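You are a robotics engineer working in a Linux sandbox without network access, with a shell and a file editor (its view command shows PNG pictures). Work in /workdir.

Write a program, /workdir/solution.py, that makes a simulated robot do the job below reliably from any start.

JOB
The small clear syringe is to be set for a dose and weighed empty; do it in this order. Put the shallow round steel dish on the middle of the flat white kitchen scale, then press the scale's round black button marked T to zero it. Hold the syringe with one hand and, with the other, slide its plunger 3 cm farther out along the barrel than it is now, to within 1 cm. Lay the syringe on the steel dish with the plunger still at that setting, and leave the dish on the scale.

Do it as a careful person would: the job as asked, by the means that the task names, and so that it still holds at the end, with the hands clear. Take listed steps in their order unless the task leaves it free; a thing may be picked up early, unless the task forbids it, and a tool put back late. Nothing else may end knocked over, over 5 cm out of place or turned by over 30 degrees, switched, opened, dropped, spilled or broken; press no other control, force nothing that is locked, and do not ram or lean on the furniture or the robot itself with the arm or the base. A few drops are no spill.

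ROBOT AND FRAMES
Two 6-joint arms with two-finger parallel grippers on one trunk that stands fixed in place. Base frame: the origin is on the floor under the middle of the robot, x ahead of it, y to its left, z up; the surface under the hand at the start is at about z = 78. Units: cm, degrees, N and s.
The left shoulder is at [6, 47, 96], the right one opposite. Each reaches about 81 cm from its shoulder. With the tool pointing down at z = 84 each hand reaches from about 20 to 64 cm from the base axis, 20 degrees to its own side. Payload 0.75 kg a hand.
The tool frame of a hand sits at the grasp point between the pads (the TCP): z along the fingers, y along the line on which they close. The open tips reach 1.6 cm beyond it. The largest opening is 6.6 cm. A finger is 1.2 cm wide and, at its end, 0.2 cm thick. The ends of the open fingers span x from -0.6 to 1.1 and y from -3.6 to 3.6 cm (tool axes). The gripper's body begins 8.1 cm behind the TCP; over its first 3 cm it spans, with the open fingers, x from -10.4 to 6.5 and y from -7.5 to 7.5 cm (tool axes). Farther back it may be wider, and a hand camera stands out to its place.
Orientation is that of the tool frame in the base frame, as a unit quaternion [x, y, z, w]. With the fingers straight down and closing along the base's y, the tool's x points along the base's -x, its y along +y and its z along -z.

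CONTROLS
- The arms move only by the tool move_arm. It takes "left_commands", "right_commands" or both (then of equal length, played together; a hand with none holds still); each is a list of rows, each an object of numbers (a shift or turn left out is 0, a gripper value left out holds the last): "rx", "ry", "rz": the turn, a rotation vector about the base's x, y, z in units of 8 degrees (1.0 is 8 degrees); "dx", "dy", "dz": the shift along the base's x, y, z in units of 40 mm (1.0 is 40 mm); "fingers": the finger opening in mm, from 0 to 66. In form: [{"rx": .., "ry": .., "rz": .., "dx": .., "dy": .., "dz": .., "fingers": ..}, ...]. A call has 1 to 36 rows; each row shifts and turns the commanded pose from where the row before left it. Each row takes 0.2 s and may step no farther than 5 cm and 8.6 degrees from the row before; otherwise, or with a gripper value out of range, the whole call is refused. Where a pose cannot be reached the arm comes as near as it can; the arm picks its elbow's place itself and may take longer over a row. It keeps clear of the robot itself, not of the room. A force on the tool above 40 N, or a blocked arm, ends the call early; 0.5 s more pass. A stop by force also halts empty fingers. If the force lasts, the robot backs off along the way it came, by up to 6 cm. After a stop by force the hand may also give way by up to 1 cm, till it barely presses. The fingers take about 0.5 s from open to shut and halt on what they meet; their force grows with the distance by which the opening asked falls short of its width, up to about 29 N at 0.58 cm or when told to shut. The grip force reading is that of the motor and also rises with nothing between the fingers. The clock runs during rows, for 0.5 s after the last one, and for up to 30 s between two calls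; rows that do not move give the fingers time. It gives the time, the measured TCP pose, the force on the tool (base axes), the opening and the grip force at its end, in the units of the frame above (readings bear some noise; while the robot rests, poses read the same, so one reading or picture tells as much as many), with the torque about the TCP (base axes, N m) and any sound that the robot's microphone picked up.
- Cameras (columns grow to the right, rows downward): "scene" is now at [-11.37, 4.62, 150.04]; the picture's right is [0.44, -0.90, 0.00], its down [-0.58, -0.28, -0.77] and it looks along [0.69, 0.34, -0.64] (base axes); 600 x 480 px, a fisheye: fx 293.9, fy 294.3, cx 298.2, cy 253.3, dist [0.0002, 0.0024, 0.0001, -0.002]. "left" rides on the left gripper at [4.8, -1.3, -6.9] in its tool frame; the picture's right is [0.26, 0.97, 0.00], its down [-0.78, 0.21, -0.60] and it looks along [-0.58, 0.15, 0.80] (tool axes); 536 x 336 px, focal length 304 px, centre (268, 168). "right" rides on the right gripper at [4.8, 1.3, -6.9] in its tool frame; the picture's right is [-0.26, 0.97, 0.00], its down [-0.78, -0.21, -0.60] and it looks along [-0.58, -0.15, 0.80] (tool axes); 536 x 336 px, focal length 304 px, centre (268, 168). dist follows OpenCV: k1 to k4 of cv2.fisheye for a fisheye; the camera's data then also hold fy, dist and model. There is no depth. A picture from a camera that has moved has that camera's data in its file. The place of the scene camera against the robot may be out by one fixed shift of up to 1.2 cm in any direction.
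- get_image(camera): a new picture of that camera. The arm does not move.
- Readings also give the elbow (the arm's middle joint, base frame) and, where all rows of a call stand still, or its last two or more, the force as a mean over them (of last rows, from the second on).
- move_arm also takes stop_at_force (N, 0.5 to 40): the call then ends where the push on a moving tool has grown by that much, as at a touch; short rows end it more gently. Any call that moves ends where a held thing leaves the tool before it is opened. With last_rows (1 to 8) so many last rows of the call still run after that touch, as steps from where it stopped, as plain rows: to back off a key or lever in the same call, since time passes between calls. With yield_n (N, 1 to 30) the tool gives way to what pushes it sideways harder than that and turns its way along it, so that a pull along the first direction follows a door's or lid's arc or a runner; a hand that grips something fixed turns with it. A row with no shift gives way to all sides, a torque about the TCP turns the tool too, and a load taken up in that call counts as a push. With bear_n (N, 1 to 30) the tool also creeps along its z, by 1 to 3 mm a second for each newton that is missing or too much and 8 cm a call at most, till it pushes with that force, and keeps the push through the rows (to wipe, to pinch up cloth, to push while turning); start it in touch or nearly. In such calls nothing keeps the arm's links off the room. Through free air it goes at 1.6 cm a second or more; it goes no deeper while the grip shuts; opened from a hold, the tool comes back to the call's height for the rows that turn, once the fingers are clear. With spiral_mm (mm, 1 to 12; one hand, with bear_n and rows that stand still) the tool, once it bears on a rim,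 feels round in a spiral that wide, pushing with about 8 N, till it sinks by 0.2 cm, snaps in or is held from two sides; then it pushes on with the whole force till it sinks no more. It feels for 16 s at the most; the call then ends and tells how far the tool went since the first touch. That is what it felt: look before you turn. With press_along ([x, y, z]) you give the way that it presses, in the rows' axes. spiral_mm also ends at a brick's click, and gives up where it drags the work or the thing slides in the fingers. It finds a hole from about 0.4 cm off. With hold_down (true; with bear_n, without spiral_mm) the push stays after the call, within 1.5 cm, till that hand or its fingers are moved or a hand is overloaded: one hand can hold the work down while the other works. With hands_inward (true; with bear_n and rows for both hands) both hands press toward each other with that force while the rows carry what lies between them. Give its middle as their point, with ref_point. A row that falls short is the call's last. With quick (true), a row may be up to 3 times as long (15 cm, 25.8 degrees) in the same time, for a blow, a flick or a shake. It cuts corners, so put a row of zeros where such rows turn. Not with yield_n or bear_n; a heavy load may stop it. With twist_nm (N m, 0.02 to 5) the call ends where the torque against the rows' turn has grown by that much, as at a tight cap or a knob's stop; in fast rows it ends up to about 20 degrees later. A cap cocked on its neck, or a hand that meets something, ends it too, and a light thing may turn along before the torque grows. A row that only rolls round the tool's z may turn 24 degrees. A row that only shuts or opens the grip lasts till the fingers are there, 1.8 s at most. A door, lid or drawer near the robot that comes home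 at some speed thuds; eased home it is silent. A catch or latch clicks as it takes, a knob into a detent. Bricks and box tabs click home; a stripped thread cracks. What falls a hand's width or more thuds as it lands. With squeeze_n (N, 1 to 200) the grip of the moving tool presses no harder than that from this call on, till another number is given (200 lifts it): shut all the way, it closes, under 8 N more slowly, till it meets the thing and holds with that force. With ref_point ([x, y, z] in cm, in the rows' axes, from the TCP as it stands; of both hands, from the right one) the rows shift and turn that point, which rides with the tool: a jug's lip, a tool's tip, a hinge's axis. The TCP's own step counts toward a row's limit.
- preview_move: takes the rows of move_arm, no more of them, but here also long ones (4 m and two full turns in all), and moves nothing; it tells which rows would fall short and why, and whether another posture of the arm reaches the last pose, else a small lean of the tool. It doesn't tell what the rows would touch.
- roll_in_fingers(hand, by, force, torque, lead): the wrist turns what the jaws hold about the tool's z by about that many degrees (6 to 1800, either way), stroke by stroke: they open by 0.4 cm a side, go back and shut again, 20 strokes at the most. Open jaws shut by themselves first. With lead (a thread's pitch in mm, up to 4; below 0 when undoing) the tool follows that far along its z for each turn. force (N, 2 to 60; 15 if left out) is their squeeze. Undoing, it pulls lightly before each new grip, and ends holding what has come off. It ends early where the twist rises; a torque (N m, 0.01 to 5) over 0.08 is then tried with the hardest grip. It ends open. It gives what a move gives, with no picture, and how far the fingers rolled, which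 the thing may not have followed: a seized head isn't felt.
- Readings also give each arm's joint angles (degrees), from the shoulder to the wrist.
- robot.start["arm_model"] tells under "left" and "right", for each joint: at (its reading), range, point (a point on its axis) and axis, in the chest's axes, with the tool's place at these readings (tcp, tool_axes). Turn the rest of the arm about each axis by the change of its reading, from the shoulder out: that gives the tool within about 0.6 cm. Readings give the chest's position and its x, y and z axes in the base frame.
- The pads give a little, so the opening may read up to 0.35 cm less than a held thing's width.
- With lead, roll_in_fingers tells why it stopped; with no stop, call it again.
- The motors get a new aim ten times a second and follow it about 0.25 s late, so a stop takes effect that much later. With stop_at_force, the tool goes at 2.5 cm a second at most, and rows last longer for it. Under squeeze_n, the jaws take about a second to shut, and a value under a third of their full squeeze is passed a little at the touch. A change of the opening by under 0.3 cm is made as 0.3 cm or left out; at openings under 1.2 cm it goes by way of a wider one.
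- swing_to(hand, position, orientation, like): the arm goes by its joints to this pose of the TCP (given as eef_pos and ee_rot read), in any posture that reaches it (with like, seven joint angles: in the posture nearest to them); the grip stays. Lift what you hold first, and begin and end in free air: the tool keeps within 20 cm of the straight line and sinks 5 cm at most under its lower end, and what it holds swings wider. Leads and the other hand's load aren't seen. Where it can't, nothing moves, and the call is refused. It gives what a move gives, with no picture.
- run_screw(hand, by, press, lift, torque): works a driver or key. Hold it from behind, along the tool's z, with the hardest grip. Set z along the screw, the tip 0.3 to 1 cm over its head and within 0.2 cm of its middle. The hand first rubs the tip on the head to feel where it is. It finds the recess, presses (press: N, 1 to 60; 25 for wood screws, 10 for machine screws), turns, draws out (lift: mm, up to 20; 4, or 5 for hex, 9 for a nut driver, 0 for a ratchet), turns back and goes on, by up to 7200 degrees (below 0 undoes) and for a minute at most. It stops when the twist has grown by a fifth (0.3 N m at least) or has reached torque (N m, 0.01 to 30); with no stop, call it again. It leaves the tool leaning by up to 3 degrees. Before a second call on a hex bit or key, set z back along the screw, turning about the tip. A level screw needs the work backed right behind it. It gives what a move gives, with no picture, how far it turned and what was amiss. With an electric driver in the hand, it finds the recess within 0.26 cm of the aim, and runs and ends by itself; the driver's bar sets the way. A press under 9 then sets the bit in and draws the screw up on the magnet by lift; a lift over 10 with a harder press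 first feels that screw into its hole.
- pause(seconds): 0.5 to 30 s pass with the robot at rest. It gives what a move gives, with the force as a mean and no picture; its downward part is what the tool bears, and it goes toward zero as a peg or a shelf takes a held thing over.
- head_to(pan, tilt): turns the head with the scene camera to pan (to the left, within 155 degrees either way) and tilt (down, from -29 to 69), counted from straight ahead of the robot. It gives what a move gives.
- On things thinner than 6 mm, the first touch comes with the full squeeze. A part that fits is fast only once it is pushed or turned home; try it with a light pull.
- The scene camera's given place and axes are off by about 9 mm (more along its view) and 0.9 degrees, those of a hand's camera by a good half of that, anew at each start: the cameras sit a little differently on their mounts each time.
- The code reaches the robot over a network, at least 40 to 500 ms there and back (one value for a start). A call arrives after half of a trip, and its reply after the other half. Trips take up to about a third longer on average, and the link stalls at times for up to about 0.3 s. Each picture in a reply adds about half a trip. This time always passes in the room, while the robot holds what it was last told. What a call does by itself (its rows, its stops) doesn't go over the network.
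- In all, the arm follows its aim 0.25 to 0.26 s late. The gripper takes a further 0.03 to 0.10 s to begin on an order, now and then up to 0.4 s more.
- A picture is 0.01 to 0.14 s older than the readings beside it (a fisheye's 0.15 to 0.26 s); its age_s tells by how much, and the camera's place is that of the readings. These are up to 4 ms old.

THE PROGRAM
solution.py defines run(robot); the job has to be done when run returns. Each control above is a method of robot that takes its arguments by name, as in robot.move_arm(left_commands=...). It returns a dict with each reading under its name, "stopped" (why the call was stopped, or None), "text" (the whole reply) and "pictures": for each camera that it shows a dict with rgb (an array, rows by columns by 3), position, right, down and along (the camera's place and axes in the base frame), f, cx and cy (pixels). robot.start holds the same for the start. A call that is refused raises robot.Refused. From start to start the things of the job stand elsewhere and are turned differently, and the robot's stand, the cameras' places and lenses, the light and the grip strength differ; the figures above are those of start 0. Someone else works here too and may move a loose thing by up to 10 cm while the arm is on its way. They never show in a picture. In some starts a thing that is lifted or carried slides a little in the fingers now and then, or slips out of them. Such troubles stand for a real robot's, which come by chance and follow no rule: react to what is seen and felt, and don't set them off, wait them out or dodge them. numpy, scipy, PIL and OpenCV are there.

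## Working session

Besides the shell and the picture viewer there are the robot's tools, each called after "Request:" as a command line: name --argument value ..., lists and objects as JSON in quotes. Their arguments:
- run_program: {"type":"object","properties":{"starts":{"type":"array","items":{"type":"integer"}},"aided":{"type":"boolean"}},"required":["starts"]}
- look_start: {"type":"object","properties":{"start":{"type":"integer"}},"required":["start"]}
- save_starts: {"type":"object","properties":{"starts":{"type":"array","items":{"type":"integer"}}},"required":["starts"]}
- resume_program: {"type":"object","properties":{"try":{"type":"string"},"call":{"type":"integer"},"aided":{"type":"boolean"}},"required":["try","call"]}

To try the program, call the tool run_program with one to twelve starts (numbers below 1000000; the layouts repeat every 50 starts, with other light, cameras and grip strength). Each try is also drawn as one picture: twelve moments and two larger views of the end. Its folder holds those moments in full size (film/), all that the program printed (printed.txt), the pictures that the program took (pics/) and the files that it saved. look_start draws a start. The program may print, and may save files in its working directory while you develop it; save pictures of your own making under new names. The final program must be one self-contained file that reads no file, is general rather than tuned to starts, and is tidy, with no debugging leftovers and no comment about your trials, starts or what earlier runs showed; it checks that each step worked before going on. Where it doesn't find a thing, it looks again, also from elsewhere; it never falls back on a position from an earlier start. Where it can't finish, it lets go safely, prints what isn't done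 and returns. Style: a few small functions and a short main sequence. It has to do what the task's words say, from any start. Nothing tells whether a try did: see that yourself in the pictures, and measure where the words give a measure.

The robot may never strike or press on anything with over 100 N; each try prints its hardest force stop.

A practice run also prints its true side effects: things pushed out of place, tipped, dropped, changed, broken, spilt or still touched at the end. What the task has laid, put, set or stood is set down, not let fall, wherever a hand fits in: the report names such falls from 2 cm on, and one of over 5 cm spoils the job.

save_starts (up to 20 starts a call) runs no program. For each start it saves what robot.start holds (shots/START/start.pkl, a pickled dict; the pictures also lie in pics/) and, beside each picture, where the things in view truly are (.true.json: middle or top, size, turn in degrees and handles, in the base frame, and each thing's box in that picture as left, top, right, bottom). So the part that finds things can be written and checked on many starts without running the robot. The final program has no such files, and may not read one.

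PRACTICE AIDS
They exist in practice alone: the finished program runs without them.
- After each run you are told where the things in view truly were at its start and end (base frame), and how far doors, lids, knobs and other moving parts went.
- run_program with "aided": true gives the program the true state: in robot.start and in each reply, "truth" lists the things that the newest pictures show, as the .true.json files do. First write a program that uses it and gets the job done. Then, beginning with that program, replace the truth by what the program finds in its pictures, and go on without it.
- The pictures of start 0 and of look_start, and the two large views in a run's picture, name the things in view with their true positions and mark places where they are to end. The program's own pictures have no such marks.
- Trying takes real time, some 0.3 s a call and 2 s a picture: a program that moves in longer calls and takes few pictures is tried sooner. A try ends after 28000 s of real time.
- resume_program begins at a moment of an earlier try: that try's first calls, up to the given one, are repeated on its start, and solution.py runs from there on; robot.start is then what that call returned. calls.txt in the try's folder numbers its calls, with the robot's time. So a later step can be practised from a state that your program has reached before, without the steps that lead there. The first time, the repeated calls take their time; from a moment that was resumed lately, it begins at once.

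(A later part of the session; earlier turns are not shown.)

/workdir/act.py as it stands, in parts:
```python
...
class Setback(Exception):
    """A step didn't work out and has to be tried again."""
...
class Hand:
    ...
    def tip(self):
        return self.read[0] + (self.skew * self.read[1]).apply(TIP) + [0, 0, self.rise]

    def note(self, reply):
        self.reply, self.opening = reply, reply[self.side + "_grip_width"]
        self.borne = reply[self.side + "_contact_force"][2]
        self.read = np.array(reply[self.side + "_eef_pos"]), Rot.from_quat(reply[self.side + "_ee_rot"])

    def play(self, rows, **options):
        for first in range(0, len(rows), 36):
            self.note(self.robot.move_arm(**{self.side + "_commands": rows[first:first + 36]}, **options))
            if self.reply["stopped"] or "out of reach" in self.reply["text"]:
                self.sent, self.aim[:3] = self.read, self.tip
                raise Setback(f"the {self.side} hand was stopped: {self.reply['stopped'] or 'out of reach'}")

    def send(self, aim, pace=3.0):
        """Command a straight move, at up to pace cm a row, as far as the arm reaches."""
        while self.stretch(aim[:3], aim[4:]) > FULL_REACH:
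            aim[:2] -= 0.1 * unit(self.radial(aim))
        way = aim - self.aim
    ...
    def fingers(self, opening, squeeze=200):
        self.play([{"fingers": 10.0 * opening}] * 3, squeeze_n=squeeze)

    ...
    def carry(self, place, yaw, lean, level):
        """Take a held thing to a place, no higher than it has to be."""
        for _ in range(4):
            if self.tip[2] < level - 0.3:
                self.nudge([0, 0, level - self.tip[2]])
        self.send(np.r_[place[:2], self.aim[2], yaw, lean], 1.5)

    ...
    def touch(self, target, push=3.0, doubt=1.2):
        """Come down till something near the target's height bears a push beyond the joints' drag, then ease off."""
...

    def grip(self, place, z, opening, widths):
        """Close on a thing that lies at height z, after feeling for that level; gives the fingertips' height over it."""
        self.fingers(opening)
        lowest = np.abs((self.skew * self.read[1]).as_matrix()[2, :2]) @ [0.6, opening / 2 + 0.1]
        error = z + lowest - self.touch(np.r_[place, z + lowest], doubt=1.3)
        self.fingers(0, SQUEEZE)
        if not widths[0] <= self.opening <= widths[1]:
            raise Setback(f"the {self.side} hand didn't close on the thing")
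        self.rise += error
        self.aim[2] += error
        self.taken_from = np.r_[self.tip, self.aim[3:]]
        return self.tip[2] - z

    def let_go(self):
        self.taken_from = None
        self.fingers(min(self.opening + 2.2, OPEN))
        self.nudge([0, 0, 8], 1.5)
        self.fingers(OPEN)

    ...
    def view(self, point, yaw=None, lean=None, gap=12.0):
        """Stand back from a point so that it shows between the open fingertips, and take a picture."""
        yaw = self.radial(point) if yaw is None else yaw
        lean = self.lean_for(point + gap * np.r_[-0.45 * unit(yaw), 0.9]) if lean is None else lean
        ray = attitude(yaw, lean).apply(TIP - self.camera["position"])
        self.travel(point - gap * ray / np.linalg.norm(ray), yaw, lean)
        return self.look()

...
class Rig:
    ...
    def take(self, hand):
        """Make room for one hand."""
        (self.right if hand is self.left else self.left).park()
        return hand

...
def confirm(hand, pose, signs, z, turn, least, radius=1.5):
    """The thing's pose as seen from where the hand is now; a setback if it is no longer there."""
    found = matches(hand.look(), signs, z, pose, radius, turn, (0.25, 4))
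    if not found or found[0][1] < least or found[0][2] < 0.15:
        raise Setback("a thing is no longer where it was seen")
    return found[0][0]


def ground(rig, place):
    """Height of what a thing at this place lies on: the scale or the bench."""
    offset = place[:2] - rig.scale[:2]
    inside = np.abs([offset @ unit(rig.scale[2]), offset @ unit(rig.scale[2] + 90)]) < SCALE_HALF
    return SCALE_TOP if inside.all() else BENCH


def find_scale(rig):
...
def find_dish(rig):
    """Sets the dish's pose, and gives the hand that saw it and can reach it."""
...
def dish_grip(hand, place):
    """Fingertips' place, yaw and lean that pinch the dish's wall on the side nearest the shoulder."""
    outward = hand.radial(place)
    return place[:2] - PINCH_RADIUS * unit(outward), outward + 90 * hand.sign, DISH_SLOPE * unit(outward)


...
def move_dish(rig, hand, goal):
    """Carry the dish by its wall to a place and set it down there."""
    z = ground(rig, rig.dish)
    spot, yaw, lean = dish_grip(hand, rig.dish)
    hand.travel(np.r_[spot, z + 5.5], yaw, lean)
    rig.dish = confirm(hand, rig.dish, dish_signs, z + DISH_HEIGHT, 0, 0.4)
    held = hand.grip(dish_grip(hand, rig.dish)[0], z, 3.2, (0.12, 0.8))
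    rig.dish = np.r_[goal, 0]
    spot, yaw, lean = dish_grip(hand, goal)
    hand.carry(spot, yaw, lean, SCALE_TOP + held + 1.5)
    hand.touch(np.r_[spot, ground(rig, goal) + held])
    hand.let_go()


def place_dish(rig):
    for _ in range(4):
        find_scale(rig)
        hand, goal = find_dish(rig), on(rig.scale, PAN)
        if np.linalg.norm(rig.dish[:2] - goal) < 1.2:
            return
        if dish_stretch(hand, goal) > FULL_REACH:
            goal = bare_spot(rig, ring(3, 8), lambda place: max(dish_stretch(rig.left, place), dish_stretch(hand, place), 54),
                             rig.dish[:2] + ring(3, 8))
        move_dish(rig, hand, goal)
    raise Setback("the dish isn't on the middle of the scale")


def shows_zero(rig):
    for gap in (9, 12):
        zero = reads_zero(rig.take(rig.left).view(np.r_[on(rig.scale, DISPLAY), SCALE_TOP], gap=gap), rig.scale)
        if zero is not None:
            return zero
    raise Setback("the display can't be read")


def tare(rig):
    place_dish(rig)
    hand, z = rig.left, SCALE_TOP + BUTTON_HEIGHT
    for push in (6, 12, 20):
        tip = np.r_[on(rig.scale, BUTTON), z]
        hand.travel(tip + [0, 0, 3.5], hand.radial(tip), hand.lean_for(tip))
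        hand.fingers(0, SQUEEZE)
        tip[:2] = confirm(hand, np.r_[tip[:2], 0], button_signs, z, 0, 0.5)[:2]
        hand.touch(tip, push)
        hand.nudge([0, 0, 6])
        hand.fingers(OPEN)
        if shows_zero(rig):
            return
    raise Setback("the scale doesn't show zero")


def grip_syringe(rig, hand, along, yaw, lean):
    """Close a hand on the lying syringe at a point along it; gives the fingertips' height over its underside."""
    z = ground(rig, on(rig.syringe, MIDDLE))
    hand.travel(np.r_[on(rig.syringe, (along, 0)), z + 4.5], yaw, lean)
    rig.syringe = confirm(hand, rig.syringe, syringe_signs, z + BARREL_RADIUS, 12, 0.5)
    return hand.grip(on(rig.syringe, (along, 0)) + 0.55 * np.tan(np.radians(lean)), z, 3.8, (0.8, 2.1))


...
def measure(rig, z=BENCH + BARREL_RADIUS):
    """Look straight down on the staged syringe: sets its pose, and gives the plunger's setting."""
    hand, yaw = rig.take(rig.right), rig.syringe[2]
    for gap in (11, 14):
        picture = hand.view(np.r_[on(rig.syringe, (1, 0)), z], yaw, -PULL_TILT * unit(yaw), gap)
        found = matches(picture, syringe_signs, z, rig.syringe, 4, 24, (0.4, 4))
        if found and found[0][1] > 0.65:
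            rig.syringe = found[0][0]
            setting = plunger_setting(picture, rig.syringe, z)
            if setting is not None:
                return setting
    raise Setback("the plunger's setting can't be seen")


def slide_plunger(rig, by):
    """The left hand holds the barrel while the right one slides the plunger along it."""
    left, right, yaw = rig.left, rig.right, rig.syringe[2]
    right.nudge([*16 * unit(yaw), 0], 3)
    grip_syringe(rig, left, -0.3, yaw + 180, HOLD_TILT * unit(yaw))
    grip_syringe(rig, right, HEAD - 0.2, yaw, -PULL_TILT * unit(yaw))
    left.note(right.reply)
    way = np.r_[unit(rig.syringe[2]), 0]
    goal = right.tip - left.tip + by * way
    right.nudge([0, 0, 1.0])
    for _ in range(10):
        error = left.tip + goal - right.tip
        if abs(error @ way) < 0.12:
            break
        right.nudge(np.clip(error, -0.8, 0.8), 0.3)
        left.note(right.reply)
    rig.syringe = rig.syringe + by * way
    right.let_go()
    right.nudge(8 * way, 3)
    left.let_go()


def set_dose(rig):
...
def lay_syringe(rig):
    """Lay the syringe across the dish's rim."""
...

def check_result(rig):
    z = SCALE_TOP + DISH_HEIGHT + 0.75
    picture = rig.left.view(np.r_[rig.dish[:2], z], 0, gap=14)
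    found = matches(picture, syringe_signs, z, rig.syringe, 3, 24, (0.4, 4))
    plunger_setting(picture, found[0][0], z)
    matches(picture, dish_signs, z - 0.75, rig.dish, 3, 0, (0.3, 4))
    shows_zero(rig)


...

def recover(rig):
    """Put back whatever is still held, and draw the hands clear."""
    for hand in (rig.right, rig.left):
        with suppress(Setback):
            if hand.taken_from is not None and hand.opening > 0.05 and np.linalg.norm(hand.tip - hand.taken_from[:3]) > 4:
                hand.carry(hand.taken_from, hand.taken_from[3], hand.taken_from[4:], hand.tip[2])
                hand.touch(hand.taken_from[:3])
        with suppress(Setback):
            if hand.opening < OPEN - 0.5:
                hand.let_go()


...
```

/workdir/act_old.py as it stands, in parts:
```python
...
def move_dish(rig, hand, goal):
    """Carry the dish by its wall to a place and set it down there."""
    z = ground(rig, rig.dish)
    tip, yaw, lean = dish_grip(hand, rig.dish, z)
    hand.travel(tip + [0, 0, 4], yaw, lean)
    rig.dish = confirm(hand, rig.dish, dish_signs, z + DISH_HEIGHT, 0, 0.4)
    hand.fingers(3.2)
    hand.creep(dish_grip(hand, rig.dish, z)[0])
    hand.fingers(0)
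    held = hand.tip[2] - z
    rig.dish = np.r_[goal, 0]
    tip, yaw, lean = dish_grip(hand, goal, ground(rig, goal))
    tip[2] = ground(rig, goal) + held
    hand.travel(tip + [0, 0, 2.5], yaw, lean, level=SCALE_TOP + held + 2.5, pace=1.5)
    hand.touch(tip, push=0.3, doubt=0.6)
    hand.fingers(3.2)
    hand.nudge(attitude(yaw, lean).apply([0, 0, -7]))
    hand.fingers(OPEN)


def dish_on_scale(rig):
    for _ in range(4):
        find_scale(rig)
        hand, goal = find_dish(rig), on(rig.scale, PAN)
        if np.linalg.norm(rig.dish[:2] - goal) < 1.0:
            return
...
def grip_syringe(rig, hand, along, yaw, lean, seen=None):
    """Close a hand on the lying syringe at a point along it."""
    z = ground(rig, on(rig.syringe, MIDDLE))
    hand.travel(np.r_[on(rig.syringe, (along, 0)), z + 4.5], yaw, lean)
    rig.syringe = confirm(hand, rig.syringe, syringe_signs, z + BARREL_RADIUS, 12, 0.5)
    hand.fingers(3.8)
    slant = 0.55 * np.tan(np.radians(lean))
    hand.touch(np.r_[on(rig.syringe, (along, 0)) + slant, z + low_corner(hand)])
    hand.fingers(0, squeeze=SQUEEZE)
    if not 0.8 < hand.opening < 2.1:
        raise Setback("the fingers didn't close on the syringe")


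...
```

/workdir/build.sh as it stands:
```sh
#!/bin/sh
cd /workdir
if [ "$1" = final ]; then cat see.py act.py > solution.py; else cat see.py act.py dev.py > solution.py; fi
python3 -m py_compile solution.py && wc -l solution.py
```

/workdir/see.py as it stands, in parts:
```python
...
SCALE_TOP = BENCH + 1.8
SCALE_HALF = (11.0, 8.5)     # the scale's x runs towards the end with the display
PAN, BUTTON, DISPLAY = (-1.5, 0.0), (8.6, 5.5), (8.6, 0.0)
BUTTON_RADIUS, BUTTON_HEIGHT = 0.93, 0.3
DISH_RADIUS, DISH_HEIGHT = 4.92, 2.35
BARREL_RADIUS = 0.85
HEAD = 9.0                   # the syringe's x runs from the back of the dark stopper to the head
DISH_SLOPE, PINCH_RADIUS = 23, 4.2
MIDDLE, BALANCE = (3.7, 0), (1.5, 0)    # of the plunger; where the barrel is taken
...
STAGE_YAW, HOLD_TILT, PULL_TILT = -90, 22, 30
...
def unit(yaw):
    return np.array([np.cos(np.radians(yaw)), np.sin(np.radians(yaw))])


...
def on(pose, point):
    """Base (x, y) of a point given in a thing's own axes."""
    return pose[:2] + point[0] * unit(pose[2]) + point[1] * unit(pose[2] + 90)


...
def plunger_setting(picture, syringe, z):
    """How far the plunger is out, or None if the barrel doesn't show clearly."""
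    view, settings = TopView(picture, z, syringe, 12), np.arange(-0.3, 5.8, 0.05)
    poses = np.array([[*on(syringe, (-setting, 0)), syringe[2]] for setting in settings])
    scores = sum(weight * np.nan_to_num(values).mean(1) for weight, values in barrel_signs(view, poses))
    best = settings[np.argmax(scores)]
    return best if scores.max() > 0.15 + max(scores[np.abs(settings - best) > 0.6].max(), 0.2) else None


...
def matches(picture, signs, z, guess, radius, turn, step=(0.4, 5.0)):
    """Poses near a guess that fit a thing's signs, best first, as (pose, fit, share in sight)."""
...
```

```bash
cd /workdir; cat dev.py; cat lg.py; cat off.py; cat t7.py; ls runs
```

```text
# ======================= development hooks (not part of the final program)
import pickle, time, traceback, sys
np.set_printoptions(precision=2, suppress=True, linewidth=200)
_LOG = open("log.txt", "w")
_ST = dict(calls=0, pics=0, t=0.0, depth=0, truth={}, PICS=[])
def _p(*a):
    print(f"[{_ST['calls']:3d} {_ST['t']:6.1f}]" + "  " * _ST['depth'], *a, file=_LOG, flush=True)
class _Proxy:
    def __init__(s, r): s._r = r; s.start = r.start; s.Refused = r.Refused
    def __getattr__(s, n):
        f = getattr(s._r, n)
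        def g(**k):
            o = f(**k); _ST['calls'] += 1
            _ST['t'] = o.get('time_s', _ST['t'])
            if n == 'get_image':
                _ST['pics'] += 1
                for t in o.get('truth') or []: _ST['truth'][t['name']] = t
            txt = o.get('text', '')
            extra = [l for l in txt.split('\n') if not l.startswith(('left_', 'right_', 'time_s', 'chest', 'head pan'))]
            if n == 'move_arm' and (o.get('stopped') or any(w in txt for w in ('sound', 'short', 'reach'))): _p('   TEXT', extra)
            return o
        return g
def _fmt(x):
    if isinstance(x, Hand): return x.side
    if isinstance(x, (Rig, dict)) or callable(x): return getattr(x, '__name__', '.')
    if isinstance(x, np.ndarray) and x.ndim > 1: return "."
    if isinstance(x, float): return f"{x:.2f}"
    if isinstance(x, (list, tuple)): return '(' + ', '.join(map(_fmt, x)) + ')'
    return str(x)
def _trace(f, after=None):
    def g(*a, **k):
        _p(f.__name__, *map(_fmt, a), *[f'{n}={_fmt(v)}' for n, v in k.items()]); _ST['depth'] += 1
        try:
            r = f(*a, **k)
            if r is not None: _p('->', _fmt(r))
            if after: after(*a)
            return r
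        except Setback as e:
            _p('SETBACK', e); raise
        finally: _ST['depth'] -= 1
    g.__name__ = f.__name__
    return g
def _tr(*names):
    def after(*a):
        for n in names:
            t = _ST['truth'].get(n)
            if t: _p('   truth', n, t.get('centre'), t.get('yaw'))
    return after
_play = Hand.play
def _play2(s, rows, **k):
    try: _play(s, rows, **k)
    finally:
        err = (s.read[1] * s.sent[1].inv()).as_rotvec(degrees=True)
        _p(f". {s.side[0]} n={len(rows)} aim", s.aim, 'tip', s.tip, 'd', s.tip - s.aim[:3], 'rot', err.round(1), 'F', s.reply[s.side + '_contact_force'], 'w', s.opening, s.reply[s.side + '_grasp_force'])
Hand.play = _play2
_matches = matches
def matches(picture, signs, z, *a, **k):
    t = time.time(); r = _matches(picture, signs, z, *a, **k)
    _p('matches', signs.__name__, f'z={z:.2f}', [(p.round(2).tolist(), round(float(f), 2), round(float(s), 2)) for p, f, s in r[:3]], f'{time.time() - t:.1f}s')
    _ST['PICS'].append(dict(call=_ST['calls'], pic=picture, signs=signs.__name__, z=z, args=a, found=r, truth=dict(_ST['truth'])))
    return r
_rz = reads_zero
def reads_zero(picture, scale):
    r = _rz(picture, scale); _ST['PICS'].append(dict(call=_ST['calls'], pic=picture, signs='zero', scale=scale, found=r)); return r
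for _n in 'grip touch let_go carry view'.split(): setattr(Hand, _n, _trace(getattr(Hand, _n)))
Hand.calibrate = _trace(Hand.calibrate, lambda s, *a: _p('shift', s.shift, 'skew', s.skew.as_rotvec(degrees=True)))
_A = dict(find_scale=_tr('kitchen scale'), find_dish=_tr('screw dish'), find_syringe=_tr('syringe', 'syringe plunger'), measure=_tr('syringe', 'syringe plunger'),
          confirm=_tr('screw dish', 'syringe', 'syringe plunger', 'kitchen scale tare button'))
for _n in ('find_scale find_dish find_syringe confirm bare_spot prepare move_dish place_dish shows_zero tare grip_syringe move_syringe stage_syringe measure '
           'slide_plunger set_dose lay_syringe check_result recover camera_shift plunger_setting').split():
    if _n in globals(): globals()[_n] = _trace(globals()[_n], _A.get(_n))
_hs = hand_skew
def hand_skew(p):
    r = _hs(p); _p('hand_skew', r[0].as_rotvec(degrees=True), r[1]); _ST['PICS'].append(dict(call=_ST['calls'], signs='skew', pics=p, found=r)); return r
_run = run
def run(robot):
    try: _run(_Proxy(robot))
    except Exception: traceback.print_exc(file=sys.stdout)
    print('calls', _ST['calls'], 'pics', _ST['pics'], 'time', _ST['t'])
    pickle.dump(_ST['PICS'], open('pics.pkl', 'wb'))
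import sys,re
f=sys.argv[1]; a=int(sys.argv[2]) if len(sys.argv)>2 else 0; b=int(sys.argv[3]) if len(sys.argv)>3 else 9999
brief=len(sys.argv)>4
import glob
f=glob.glob(f'/workdir/runs/*{f}*/log.txt')[-1] if not f.endswith('.txt') else f
for l in open(f):
    if not re.match(r"\[\s*\d+\s+[\d.]+\] ",l) or l.startswith(" "): continue
    n=int(l[1:4]) if l[0]=='[' and l[1:4].strip().isdigit() else int(re.match(r'\[\s*(\d+)',l).group(1))
    if not a<=n<=b: continue
    body=re.sub(r'\s+',' ',l[l.index(']')+1:]).strip().replace('[ ','[').replace(' ]',']')
    if body=='-> .': continue
    if body.startswith('. '):
        if brief: continue
        m=re.match(r'\. (\w) n=(\d+) aim \[(.*?)\] tip (\[.*?\]) d (\[.*?\]) rot (\[.*?\]) F (\[.*?\]) w (.*)',body)
        aim=m.group(3).split()
        body=f"{m.group(1)}{m.group(2)} y{float(aim[3]):.0f} tip{m.group(4)} d{m.group(5)} F{m.group(7).replace(',','')} w {m.group(8)}"
    if brief and (body.startswith(('touch','let_go','carry','view'))): continue
    print(n,body[:190])
# offline helpers
import pickle,glob,numpy as np,cv2,sys
exec(open('/workdir/see.py').read())
np.set_printoptions(precision=2,suppress=True,linewidth=200)
def load(run): return pickle.load(open(glob.glob(f'/workdir/runs/*{run}*/pics.pkl')[-1],'rb'))
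def rect(pic,z,pose,xr,yr,cell=0.04):
    xs=np.arange(*xr,cell); ys=np.arange(*yr,cell)[::-1]
    X,Y=np.meshgrid(xs,ys); P=pose[:2]+X[...,None]*unit(pose[2])+Y[...,None]*unit(pose[2]+90)
    uv=pixels(pic,np.dstack([P,0*X+z])).astype('float32')
    im=cv2.remap(pic['rgb'],uv,None,cv2.INTER_CUBIC)[...,::-1].copy()
    def px(p): return int((p[0]-xr[0])/cell),int((yr[1]-p[1])/cell)
    return im,px
def sheet(ims,cols,out='/workdir/v/a.png'):
    H=max(i.shape[0] for i in ims);W=max(i.shape[1] for i in ims);rows=(len(ims)+cols-1)//cols
    M=np.zeros((rows*(H+2),cols*(W+2),3),np.uint8)
    for k,i in enumerate(ims): M[k//cols*(H+2):k//cols*(H+2)+i.shape[0],k%cols*(W+2):k%cols*(W+2)+i.shape[1]]=i
    cv2.imwrite(out,M)
def txt(im,s,y=12): cv2.putText(im,s,(2,y),0,0.42,(0,255,255),1)
from off import *
import off
old={}; exec(open('see_old.py').read(),old)
def truth_pose(T):
    c=np.array(T['syringe']['centre']); p=np.array(T['syringe plunger']['centre']); yaw=bearing(p-c)
    return np.r_[p[:2]-4.85*unit(yaw),yaw]
for run in sys.argv[1:]:
  for e in load(run):
    if e['signs']=='syringe_signs' and e['args'][1]>=3:
        tp=truth_pose(e['truth']); z=e['z']; line=f"{run} {e['call']:3d} z={z:.1f}"
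        for ns in (old,vars(off)):
            f=ns['matches'](e['pic'],ns['syringe_signs'],z,np.r_[on(tp,MIDDLE),0],8,180,(0.45,6))
            good=[m for m in f if np.hypot(*(m[0]-tp)[:2])<1.3 and abs((m[0][2]-tp[2]+180)%360-180)<12]; bad=[m for m in f if not any(m is g for g in good)]
            line+=f" | first {good and good[0] is f[0]} true {good[0][1] if good else 0:.2f} false {max([m[1] for m in bad],default=0):.2f}"
        if good and e['args'][1]==4:
            view, settings = TopView(e['pic'], z, good[0][0], 12), np.arange(-0.3, 5.8, 0.05)
            poses = np.array([[*on(good[0][0], (-s, 0)), good[0][0][2]] for s in settings])
            sc = sum(w * np.nan_to_num(v).mean(1) for w, v in barrel_signs(view, poses)); b=settings[sc.argmax()]
            T=e['truth']; true=np.hypot(*(np.array(T['syringe']['centre'])-T['syringe plunger']['centre'])[:2])-2.45
            line+=f" set {b:.2f} true {true:.2f} sc {sc.max():.2f} next {sc[abs(settings-b)>.6].max():.2f}"
        print(line)
003_start0
004_start1
004_start2
004_start3
004_start5
005_start0
006_start0
007_start0
007_start1
008_start2
008_start3
008_start4
008_start5
008_start6
008_start7
```

```bash
cd /workdir; for r in 007_start0 007_start1 008_start2 008_start3 008_start4 008_start5 008_start6 008_start7; do echo == $r; python3 lg.py $r 0 999 b | grep -E "move_dish|truth screw|matches dish|truth kitchen scale \[|SETBACK|shows_zero" | cut -c1-110 | awk '/shows_zero/{exit} {print}'; done
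```

```text
== 007_start0
22 truth kitchen scale [40.0, 12.0, 78.9] 180.0
26 matches dish_signs z=80.35 [([26.54, -8.2, 0.0], 0.89, 1.0), ([26.57, -8.99, 0.0], 0.71, 1.0), ([25.38, -8.
28 matches dish_signs z=80.35 [([27.98, -7.48, 0.0], 0.76, 1.0), ([26.61, -8.28, 0.0], 0.43, 1.0), ([25.84, -7
28 truth screw dish [27.7, -7.6, 79.2] 39.0
28 move_dish . left [40.21 10.33]
31 matches dish_signs z=80.35 [([27.6, -7.5, 0.0], 0.8, 0.54)] 0.1s
31 truth screw dish [27.7, -7.6, 79.2] 39.0
64 truth kitchen scale [40.0, 12.0, 78.9] 180.0
66 matches dish_signs z=82.15 [([40.26, 10.76, 0.0], 0.85, 1.0), ([38.67, 11.7, 0.0], 0.49, 1.0), ([40.58, 11.
66 truth screw dish [40.1, 10.8, 81.0] 62.0
70 truth screw dish [40.1, 10.8, 81.0] 62.0
== 007_start1
22 truth kitchen scale [50.0, 12.0, 78.9] 180.0
26 matches dish_signs z=80.35 [([34.96, 0.66, 0.0], 0.74, 1.0), ([33.63, 0.62, 0.0], 0.73, 1.0), ([34.48, 1.41
28 matches dish_signs z=80.35 [([34.9, 2.19, 0.0], 0.83, 1.0), ([33.85, 3.73, 0.0], 0.59, 0.93), ([33.33, 2.13
28 truth screw dish [34.6, 1.8, 79.2] -91.0
28 move_dish . left [50. 10.5]
31 matches dish_signs z=80.35 [([34.97, 2.55, 0.0], 0.83, 0.56)] 0.0s
31 truth screw dish [34.6, 1.8, 79.2] -91.0
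66 truth kitchen scale [50.0, 12.0, 78.9] 180.0
68 matches dish_signs z=82.15 [([49.36, 10.22, 0.0], 0.92, 1.0), ([47.86, 11.13, 0.0], 0.56, 1.0), ([53.36, 17
68 truth screw dish [49.3, 10.0, 81.0] -77.0
72 truth screw dish [49.3, 10.0, 81.0] -77.0
== 008_start2
22 truth kitchen scale [45.0, 17.0, 78.9] 180.0
26 matches dish_signs z=80.35 [([30.29, -3.7, 0.0], 0.71, 1.0), ([30.43, -4.49, 0.0], 0.6, 1.0), ([29.0, -2.78
28 matches dish_signs z=80.35 [([31.03, -4.19, 0.0], 0.65, 1.0), ([28.79, -3.41, 0.0], 0.45, 0.97), ([29.46, -
28 truth screw dish [31.3, -4.0, 79.2] -180.0
28 move_dish . left [44.96 15.41]
31 matches dish_signs z=80.35 [([32.29, -3.98, 0.0], 0.53, 0.61), ([32.8, -4.64, 0.0], 0.45, 0.56), ([30.21, -
31 truth screw dish [35.3, -2.6, 79.2] -178.0
44 SETBACK the left hand didn't close on the thing
44 SETBACK the left hand didn't close on the thing
44 SETBACK the left hand didn't close on the thing
44 SETBACK the left hand didn't close on the thing
50 truth kitchen scale [45.0, 17.0, 78.9] 180.0
52 matches dish_signs z=80.35 [([38.0, -1.66, 0.0], 0.85, 0.77), ([37.33, 0.14, 0.0], 0.48, 0.82), ([36.63, -0
54 matches dish_signs z=80.35 [([38.1, -1.63, 0.0], 0.76, 1.0), ([37.07, -2.72, 0.0], 0.47, 1.0), ([38.08, 0.1
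54 truth screw dish [38.4, -1.4, 79.2] 178.0
54 move_dish . left [44.96 15.41]
57 matches dish_signs z=80.35 [([38.15, -1.73, 0.0], 0.67, 0.56)] 0.1s
57 truth screw dish [38.4, -1.4, 79.2] 178.0
93 truth kitchen scale [45.0, 17.0, 78.9] 180.0
95 matches dish_signs z=82.15 [([44.65, 16.09, 0.0], 0.68, 1.0), ([42.61, 15.95, 0.0], 0.41, 1.0), ([47.2, 12.
95 truth screw dish [44.9, 16.1, 81.0] -160.0
99 truth screw dish [44.9, 16.1, 81.0] -160.0
== 008_start3
24 truth kitchen scale [40.0, 12.0, 78.9] 180.0
28 matches dish_signs z=80.35 [([32.21, -11.46, 0.0], 0.69, 1.0), ([31.68, -10.81, 0.0], 0.59, 1.0), ([32.32, 
30 matches dish_signs z=80.35 [([30.49, -11.33, 0.0], 0.79, 1.0), ([29.0, -11.57, 0.0], 0.47, 0.91), ([29.89, 
30 truth screw dish [30.4, -11.8, 79.2] -21.0
30 move_dish . left [39.85 10.24]
33 matches dish_signs z=80.35 [([30.54, -11.38, 0.0], 0.92, 0.52)] 0.0s
33 truth screw dish [30.4, -11.8, 79.2] -21.0
68 truth kitchen scale [40.0, 12.0, 78.9] 180.0
70 matches dish_signs z=82.15 [([39.09, 10.18, 0.0], 0.89, 1.0), ([39.09, 11.8, 0.0], 0.46, 1.0), ([37.54, 10.
70 truth screw dish [39.2, 10.1, 81.0] -7.0
74 truth screw dish [39.2, 10.1, 81.0] -7.0
== 008_start4
22 truth kitchen scale [45.0, 12.0, 78.9] 180.0
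26 matches dish_signs z=80.35 [([38.61, -12.22, 0.0], 0.79, 1.0), ([37.3, -12.27, 0.0], 0.65, 1.0), ([38.48, -
29 matches dish_signs z=80.35 [([38.11, -10.9, 0.0], 0.74, 1.0), ([35.71, -10.01, 0.0], 0.47, 0.88), ([37.26, 
29 truth screw dish [37.4, -11.1, 79.2] -52.0
29 move_dish . left [44.94 10.01]
32 matches dish_signs z=80.35 [([38.05, -10.56, 0.0], 0.89, 0.54), ([36.79, -11.69, 0.0], 0.69, 0.46), ([36.98
32 truth screw dish [37.4, -11.1, 79.2] -52.0
65 truth kitchen scale [45.0, 12.0, 78.9] 180.0
67 matches dish_signs z=82.15 [([43.93, 9.42, 0.0], 0.86, 1.0), ([42.57, 8.86, 0.0], 0.5, 0.96), ([47.68, 16.9
67 truth screw dish [44.2, 9.4, 81.0] -32.0
71 truth screw dish [44.2, 9.4, 81.0] -32.0
== 008_start5
22 truth kitchen scale [45.0, 12.0, 78.9] 180.0
26 matches dish_signs z=80.35 [([40.55, -6.71, 0.0], 0.76, 1.0), ([40.15, -7.42, 0.0], 0.64, 1.0), ([38.78, -6
28 matches dish_signs z=80.35 [([39.58, -5.52, 0.0], 0.87, 1.0), ([37.99, -4.15, 0.0], 0.54, 0.9), ([38.13, -5
28 truth screw dish [39.6, -5.4, 79.2] -178.0
28 move_dish . left [45.58 10.72]
31 matches dish_signs z=80.35 [([38.84, -5.88, 0.0], 0.85, 0.52), ([38.32, -4.47, 0.0], 0.57, 0.59), ([39.98, 
31 truth screw dish [39.6, -5.4, 79.2] -178.0
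66 truth kitchen scale [45.0, 12.0, 78.9] 180.0
68 matches dish_signs z=82.15 [([46.0, 11.71, 0.0], 0.87, 1.0), ([44.49, 12.37, 0.0], 0.52, 1.0), ([46.05, 13.
68 truth screw dish [45.8, 11.7, 81.0] -162.0
72 truth screw dish [45.8, 11.7, 81.0] -162.0
== 008_start6
24 truth kitchen scale [40.0, 17.0, 78.9] 180.0
28 matches dish_signs z=80.35 [([27.91, -5.47, 0.0], 0.89, 1.0), ([27.86, -4.78, 0.0], 0.71, 1.0), ([27.35, -4
30 matches dish_signs z=80.35 [([26.84, -7.5, 0.0], 0.79, 0.95), ([25.56, -8.06, 0.0], 0.53, 0.81), ([25.17, -
30 truth screw dish [27.5, -7.4, 79.2] 118.0
30 move_dish . left [39.85 14.73]
33 matches dish_signs z=80.35 [([27.38, -7.35, 0.0], 0.94, 0.62), ([25.94, -8.26, 0.0], 0.69, 0.52), ([25.14, 
33 truth screw dish [27.5, -7.4, 79.2] 118.0
62 truth kitchen scale [40.0, 17.0, 78.9] 180.0
64 matches dish_signs z=82.15 [([39.24, 14.61, 0.0], 0.86, 1.0), ([37.67, 15.44, 0.0], 0.62, 1.0), ([39.2, 16.
64 truth screw dish [39.5, 14.9, 81.0] 147.0
68 truth screw dish [39.5, 14.9, 81.0] 147.0
== 008_start7
22 truth kitchen scale [40.0, 12.0, 78.9] 180.0
26 matches dish_signs z=80.35 [([25.58, -11.62, 0.0], 0.7, 1.0), ([24.4, -10.87, 0.0], 0.68, 1.0), ([24.42, -1
28 matches dish_signs z=80.35 [([25.69, -10.41, 0.0], 0.73, 1.0), ([24.18, -9.17, 0.0], 0.52, 0.98), ([24.27, 
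28 truth screw dish [25.5, -11.3, 79.2] -91.0
28 move_dish . left [40.06 10.6]
31 matches dish_signs z=80.35 [([25.71, -10.81, 0.0], 0.74, 0.52), ([23.41, -9.72, 0.0], 0.53, 0.53), ([27.33,
31 truth screw dish [26.0, -12.4, 79.2] -91.0
47 SETBACK the left hand didn't close on the thing
47 SETBACK the left hand didn't close on the thing
47 SETBACK the left hand didn't close on the thing
47 SETBACK the left hand didn't close on the thing
53 truth kitchen scale [40.0, 12.0, 78.9] 180.0
55 matches dish_signs z=80.35 [([28.83, -17.36, 0.0], 0.69, 1.0), ([27.78, -17.85, 0.0], 0.39, 1.0), ([26.77, 
58 matches dish_signs z=80.35 [([28.56, -17.24, 0.0], 0.56, 1.0), ([27.16, -17.1, 0.0], 0.34, 1.0), ([25.95, -
58 truth screw dish [28.7, -18.5, 79.2] -100.0
58 move_dish . left [40.02 10.63]
62 matches dish_signs z=80.35 [([28.64, -17.75, 0.0], 0.75, 0.5), ([30.28, -14.28, 0.0], 0.34, 0.83), ([27.5, 
62 truth screw dish [28.7, -18.5, 79.2] -100.0
99 truth kitchen scale [40.0, 12.0, 78.9] 180.0
101 matches dish_signs z=82.15 [([39.74, 10.43, 0.0], 0.9, 1.0), ([39.65, 10.99, 0.0], 0.65, 1.0), ([37.81, 11
101 truth screw dish [39.4, 10.3, 81.0] -85.0
105 truth screw dish [39.4, 10.3, 81.0] -85.0
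```

```bash
cd /workdir; cp act.py act_v2.py; cp see.py see_v2.py; python3 - <<'E'
s=open('act.py').read()
def rep(a,b):
    global s
    assert s.count(a)==1,a
    s=s.replace(a,b)
rep('''            self.note(self.robot.move_arm(**{self.side + "_commands": rows[first:first + 36]}, **options))
            if self.reply["stopped"] or "out of reach" in self.reply["text"]:
                self.sent, self.aim[:3] = self.read, self.tip
                raise Setback(f"the {self.side} hand was stopped: {self.reply['stopped'] or 'out of reach'}")
''','''            try:
                self.note(self.robot.move_arm(**{self.side + "_commands": rows[first:first + 36]}, **options))
                trouble = "out of reach" if "out of reach" in self.reply["text"] else self.reply["stopped"]
            except self.robot.Refused as refusal:
                trouble = refusal
            if trouble:
                self.sent, self.aim[:3] = self.read, self.tip
                raise Setback(f"the {self.side} hand was stopped: {trouble}")
''')
rep('''    def grip(self, place, z, opening, widths):
        """Close on a thing that lies at height z, after feeling for that level; gives the fingertips' height over it."""
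        self.fingers(opening)
        lowest = np.abs((self.skew * self.read[1]).as_matrix()[2, :2]) @ [0.6, opening / 2 + 0.1]
''','''    def grip(self, place, z, widths):
        """Close on a thing that lies at height z, after feeling for that level; gives the fingertips' height over it."""
        lowest = np.abs((self.skew * self.read[1]).as_matrix()[2, :2]) @ [0.6, self.opening / 2 + 0.1]
''')
rep('''    rig.dish = confirm(hand, rig.dish, dish_signs, z + DISH_HEIGHT, 0, 0.4)
    held = hand.grip(dish_grip(hand, rig.dish)[0], z, 3.2, (0.12, 0.8))
    rig.dish = np.r_[goal, 0]
    spot, yaw, lean = dish_grip(hand, goal)
    hand.carry(spot, yaw, lean, SCALE_TOP + held + 1.5)
    hand.touch(np.r_[spot, ground(rig, goal) + held])
    hand.let_go()


def place_dish(rig):
    for _ in range(4):
        find_scale(rig)
        hand, goal = find_dish(rig), on(rig.scale, PAN)
        if np.linalg.norm(rig.dish[:2] - goal) < 1.2:
''','''    hand.fingers(3.2)
    rig.dish = confirm(hand, rig.dish, dish_signs, z + DISH_HEIGHT, 0, 0.5)
    held = hand.grip(dish_grip(hand, rig.dish)[0], z, (0.12, 0.8))
    spot, yaw, lean = dish_grip(hand, goal)
    hand.carry(spot, yaw, lean, SCALE_TOP + held + 1.5)
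    rig.dish = np.r_[goal, 0]
    with suppress(Setback):
        seen = confirm(hand, rig.dish, dish_signs, hand.tip[2] - held + DISH_HEIGHT, 0, 0.55, 2.5)
        spot = hand.tip[:2] + goal - seen[:2]
    hand.touch(np.r_[spot, ground(rig, goal) + held])
    hand.let_go()


def place_dish(rig, within):
    for _ in range(4):
        find_scale(rig)
        hand, goal = find_dish(rig), on(rig.scale, PAN)
        if np.linalg.norm(rig.dish[:2] - goal) < within:
''')
rep('''def tare(rig):
    place_dish(rig)
''','''def tare(rig):
    place_dish(rig, 1.2)
''')
rep('''    rig.syringe = confirm(hand, rig.syringe, syringe_signs, z + BARREL_RADIUS, 12, 0.5)
    return hand.grip(on(rig.syringe, (along, 0)) + 0.55 * np.tan(np.radians(lean)), z, 3.8, (0.8, 2.1))
''','''    hand.fingers(3.8)
    rig.syringe = confirm(hand, rig.syringe, syringe_signs, z + BARREL_RADIUS, 12, 0.5)
    return hand.grip(on(rig.syringe, (along, 0)) + 0.55 * np.tan(np.radians(lean)), z, (0.8, 2.1))
''')
rep('''    hand, yaw = rig.take(rig.right), rig.syringe[2]
    for gap in (11, 14):
        picture = hand.view(np.r_[on(rig.syringe, (1, 0)), z], yaw, -PULL_TILT * unit(yaw), gap)
        found = matches(picture, syringe_signs, z, rig.syringe, 4, 24, (0.4, 4))
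        if found and found[0][1] > 0.65:
            rig.syringe = found[0][0]
            setting = plunger_setting(picture, rig.syringe, z)
            if setting is not None:
                return setting
    raise''','''    hand, yaw, readings = rig.take(rig.right), rig.syringe[2], []
    for along, gap in ((-1.2, 11), (-1.2, 14), (-2.5, 12), (0, 16)):
        picture = hand.view(np.r_[on(rig.syringe, (along, 0)), z], yaw, -PULL_TILT * unit(yaw), gap)
        found = matches(picture, syringe_signs, z, rig.syringe, 4, 24, (0.4, 4))
        if found and found[0][1] > 0.65:
            rig.syringe = found[0][0]
            setting = plunger_setting(picture, rig.syringe, z)
            alike = [reading for reading in readings if abs(reading - setting) < 0.4]
            if alike:
                return (alike[0] + setting) / 2
            readings.append(setting)
    raise''')
rep('HEAD - 0.2, yaw','HEAD - 0.35, yaw')
rep('''    place_dish(rig)
    hand, yaw = rig.left, rig.syringe[2]
    lean, rim = HOLD_TILT * unit(yaw), SCALE_TOP + DISH_HEIGHT
    held = grip_syringe(rig, hand, -0.3, yaw + 180, lean)
    hand.carry(rig.dish, yaw + 180, lean, rim + held + 1.8)
    rig.dish = confirm(hand, rig.dish, dish_signs, rim, 0, 0.3)
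    rig.syringe = np.r_[rig.dish[:2] - 0.25 * unit(yaw), yaw]
    hand.touch(np.r_[on(rig.syringe, (-0.1, 0)), rim + held])
''','''    place_dish(rig, 2.2)
    hand, yaw = rig.take(rig.left), rig.syringe[2]
    lean = HOLD_TILT * unit(yaw)
    held = grip_syringe(rig, hand, -0.3, yaw + 180, lean)
    hand.carry(rig.dish, yaw + 180, lean, RIM + held + 1.8)
    rig.dish = confirm(hand, rig.dish, dish_signs, RIM, 0, 0.3)
    rig.syringe = np.r_[rig.dish[:2] - 0.25 * unit(yaw), yaw]
    hand.touch(np.r_[on(rig.syringe, (-0.1, 0)), RIM + held])
''')
a=s.index('def check_result'); b=s.index('def recover')
s=s[:a]+'''def lies_on_dish(rig):
    """Whether the syringe is seen across the dish, with its point of balance well inside the rim."""
    z, hand = RIM + BARREL_RADIUS, rig.take(rig.left)
    for yaw, gap in ((0, 18), (-35, 16), (-70, 14)):
        picture = hand.view(np.r_[on(rig.syringe, (2, 0)), z], yaw, gap=gap)
        dish = matches(picture, dish_signs, RIM, rig.dish, 3, 0, (0.3, 4))
        syringe = matches(picture, syringe_signs, z, rig.syringe, 3, 40, (0.4, 4))
        if dish and syringe and dish[0][1] > 0.4 and syringe[0][1] > 0.62:
            return np.linalg.norm(on(syringe[0][0], BALANCE) - dish[0][0][:2]) < DISH_RADIUS - 1
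    return False


def weigh_syringe(rig):
    if rig.setting is not None and not shows_zero(rig) and lies_on_dish(rig):
        return
    set_dose(rig)
    lay_syringe(rig)
    if shows_zero(rig) or not lies_on_dish(rig):
        raise Setback("the syringe isn't on the dish")


'''+s[b:]
open('act.py','w').write(s)
s=open('see.py').read()
rep('PAN, BUTTON, DISPLAY = (-1.5, 0.0)','PAN, BUTTON, DISPLAY = (-1.6, 0.0)')
rep('''DISH_RADIUS, DISH_HEIGHT = 4.92, 2.35
''','''DISH_RADIUS, DISH_HEIGHT = 4.92, 2.35
RIM = SCALE_TOP + DISH_HEIGHT
''')
rep('or None if the barrel','or NaN if the barrel')
rep('0.6].max(), 0.2) else None','0.6].max(), 0.2) else np.nan')
open('see.py','w').write(s)
s=open('dev.py').read()
s=s.replace('check_result','lies_on_dish')
open('dev.py','w').write(s)
E
./build.sh
```

```text
927 solution.py
```

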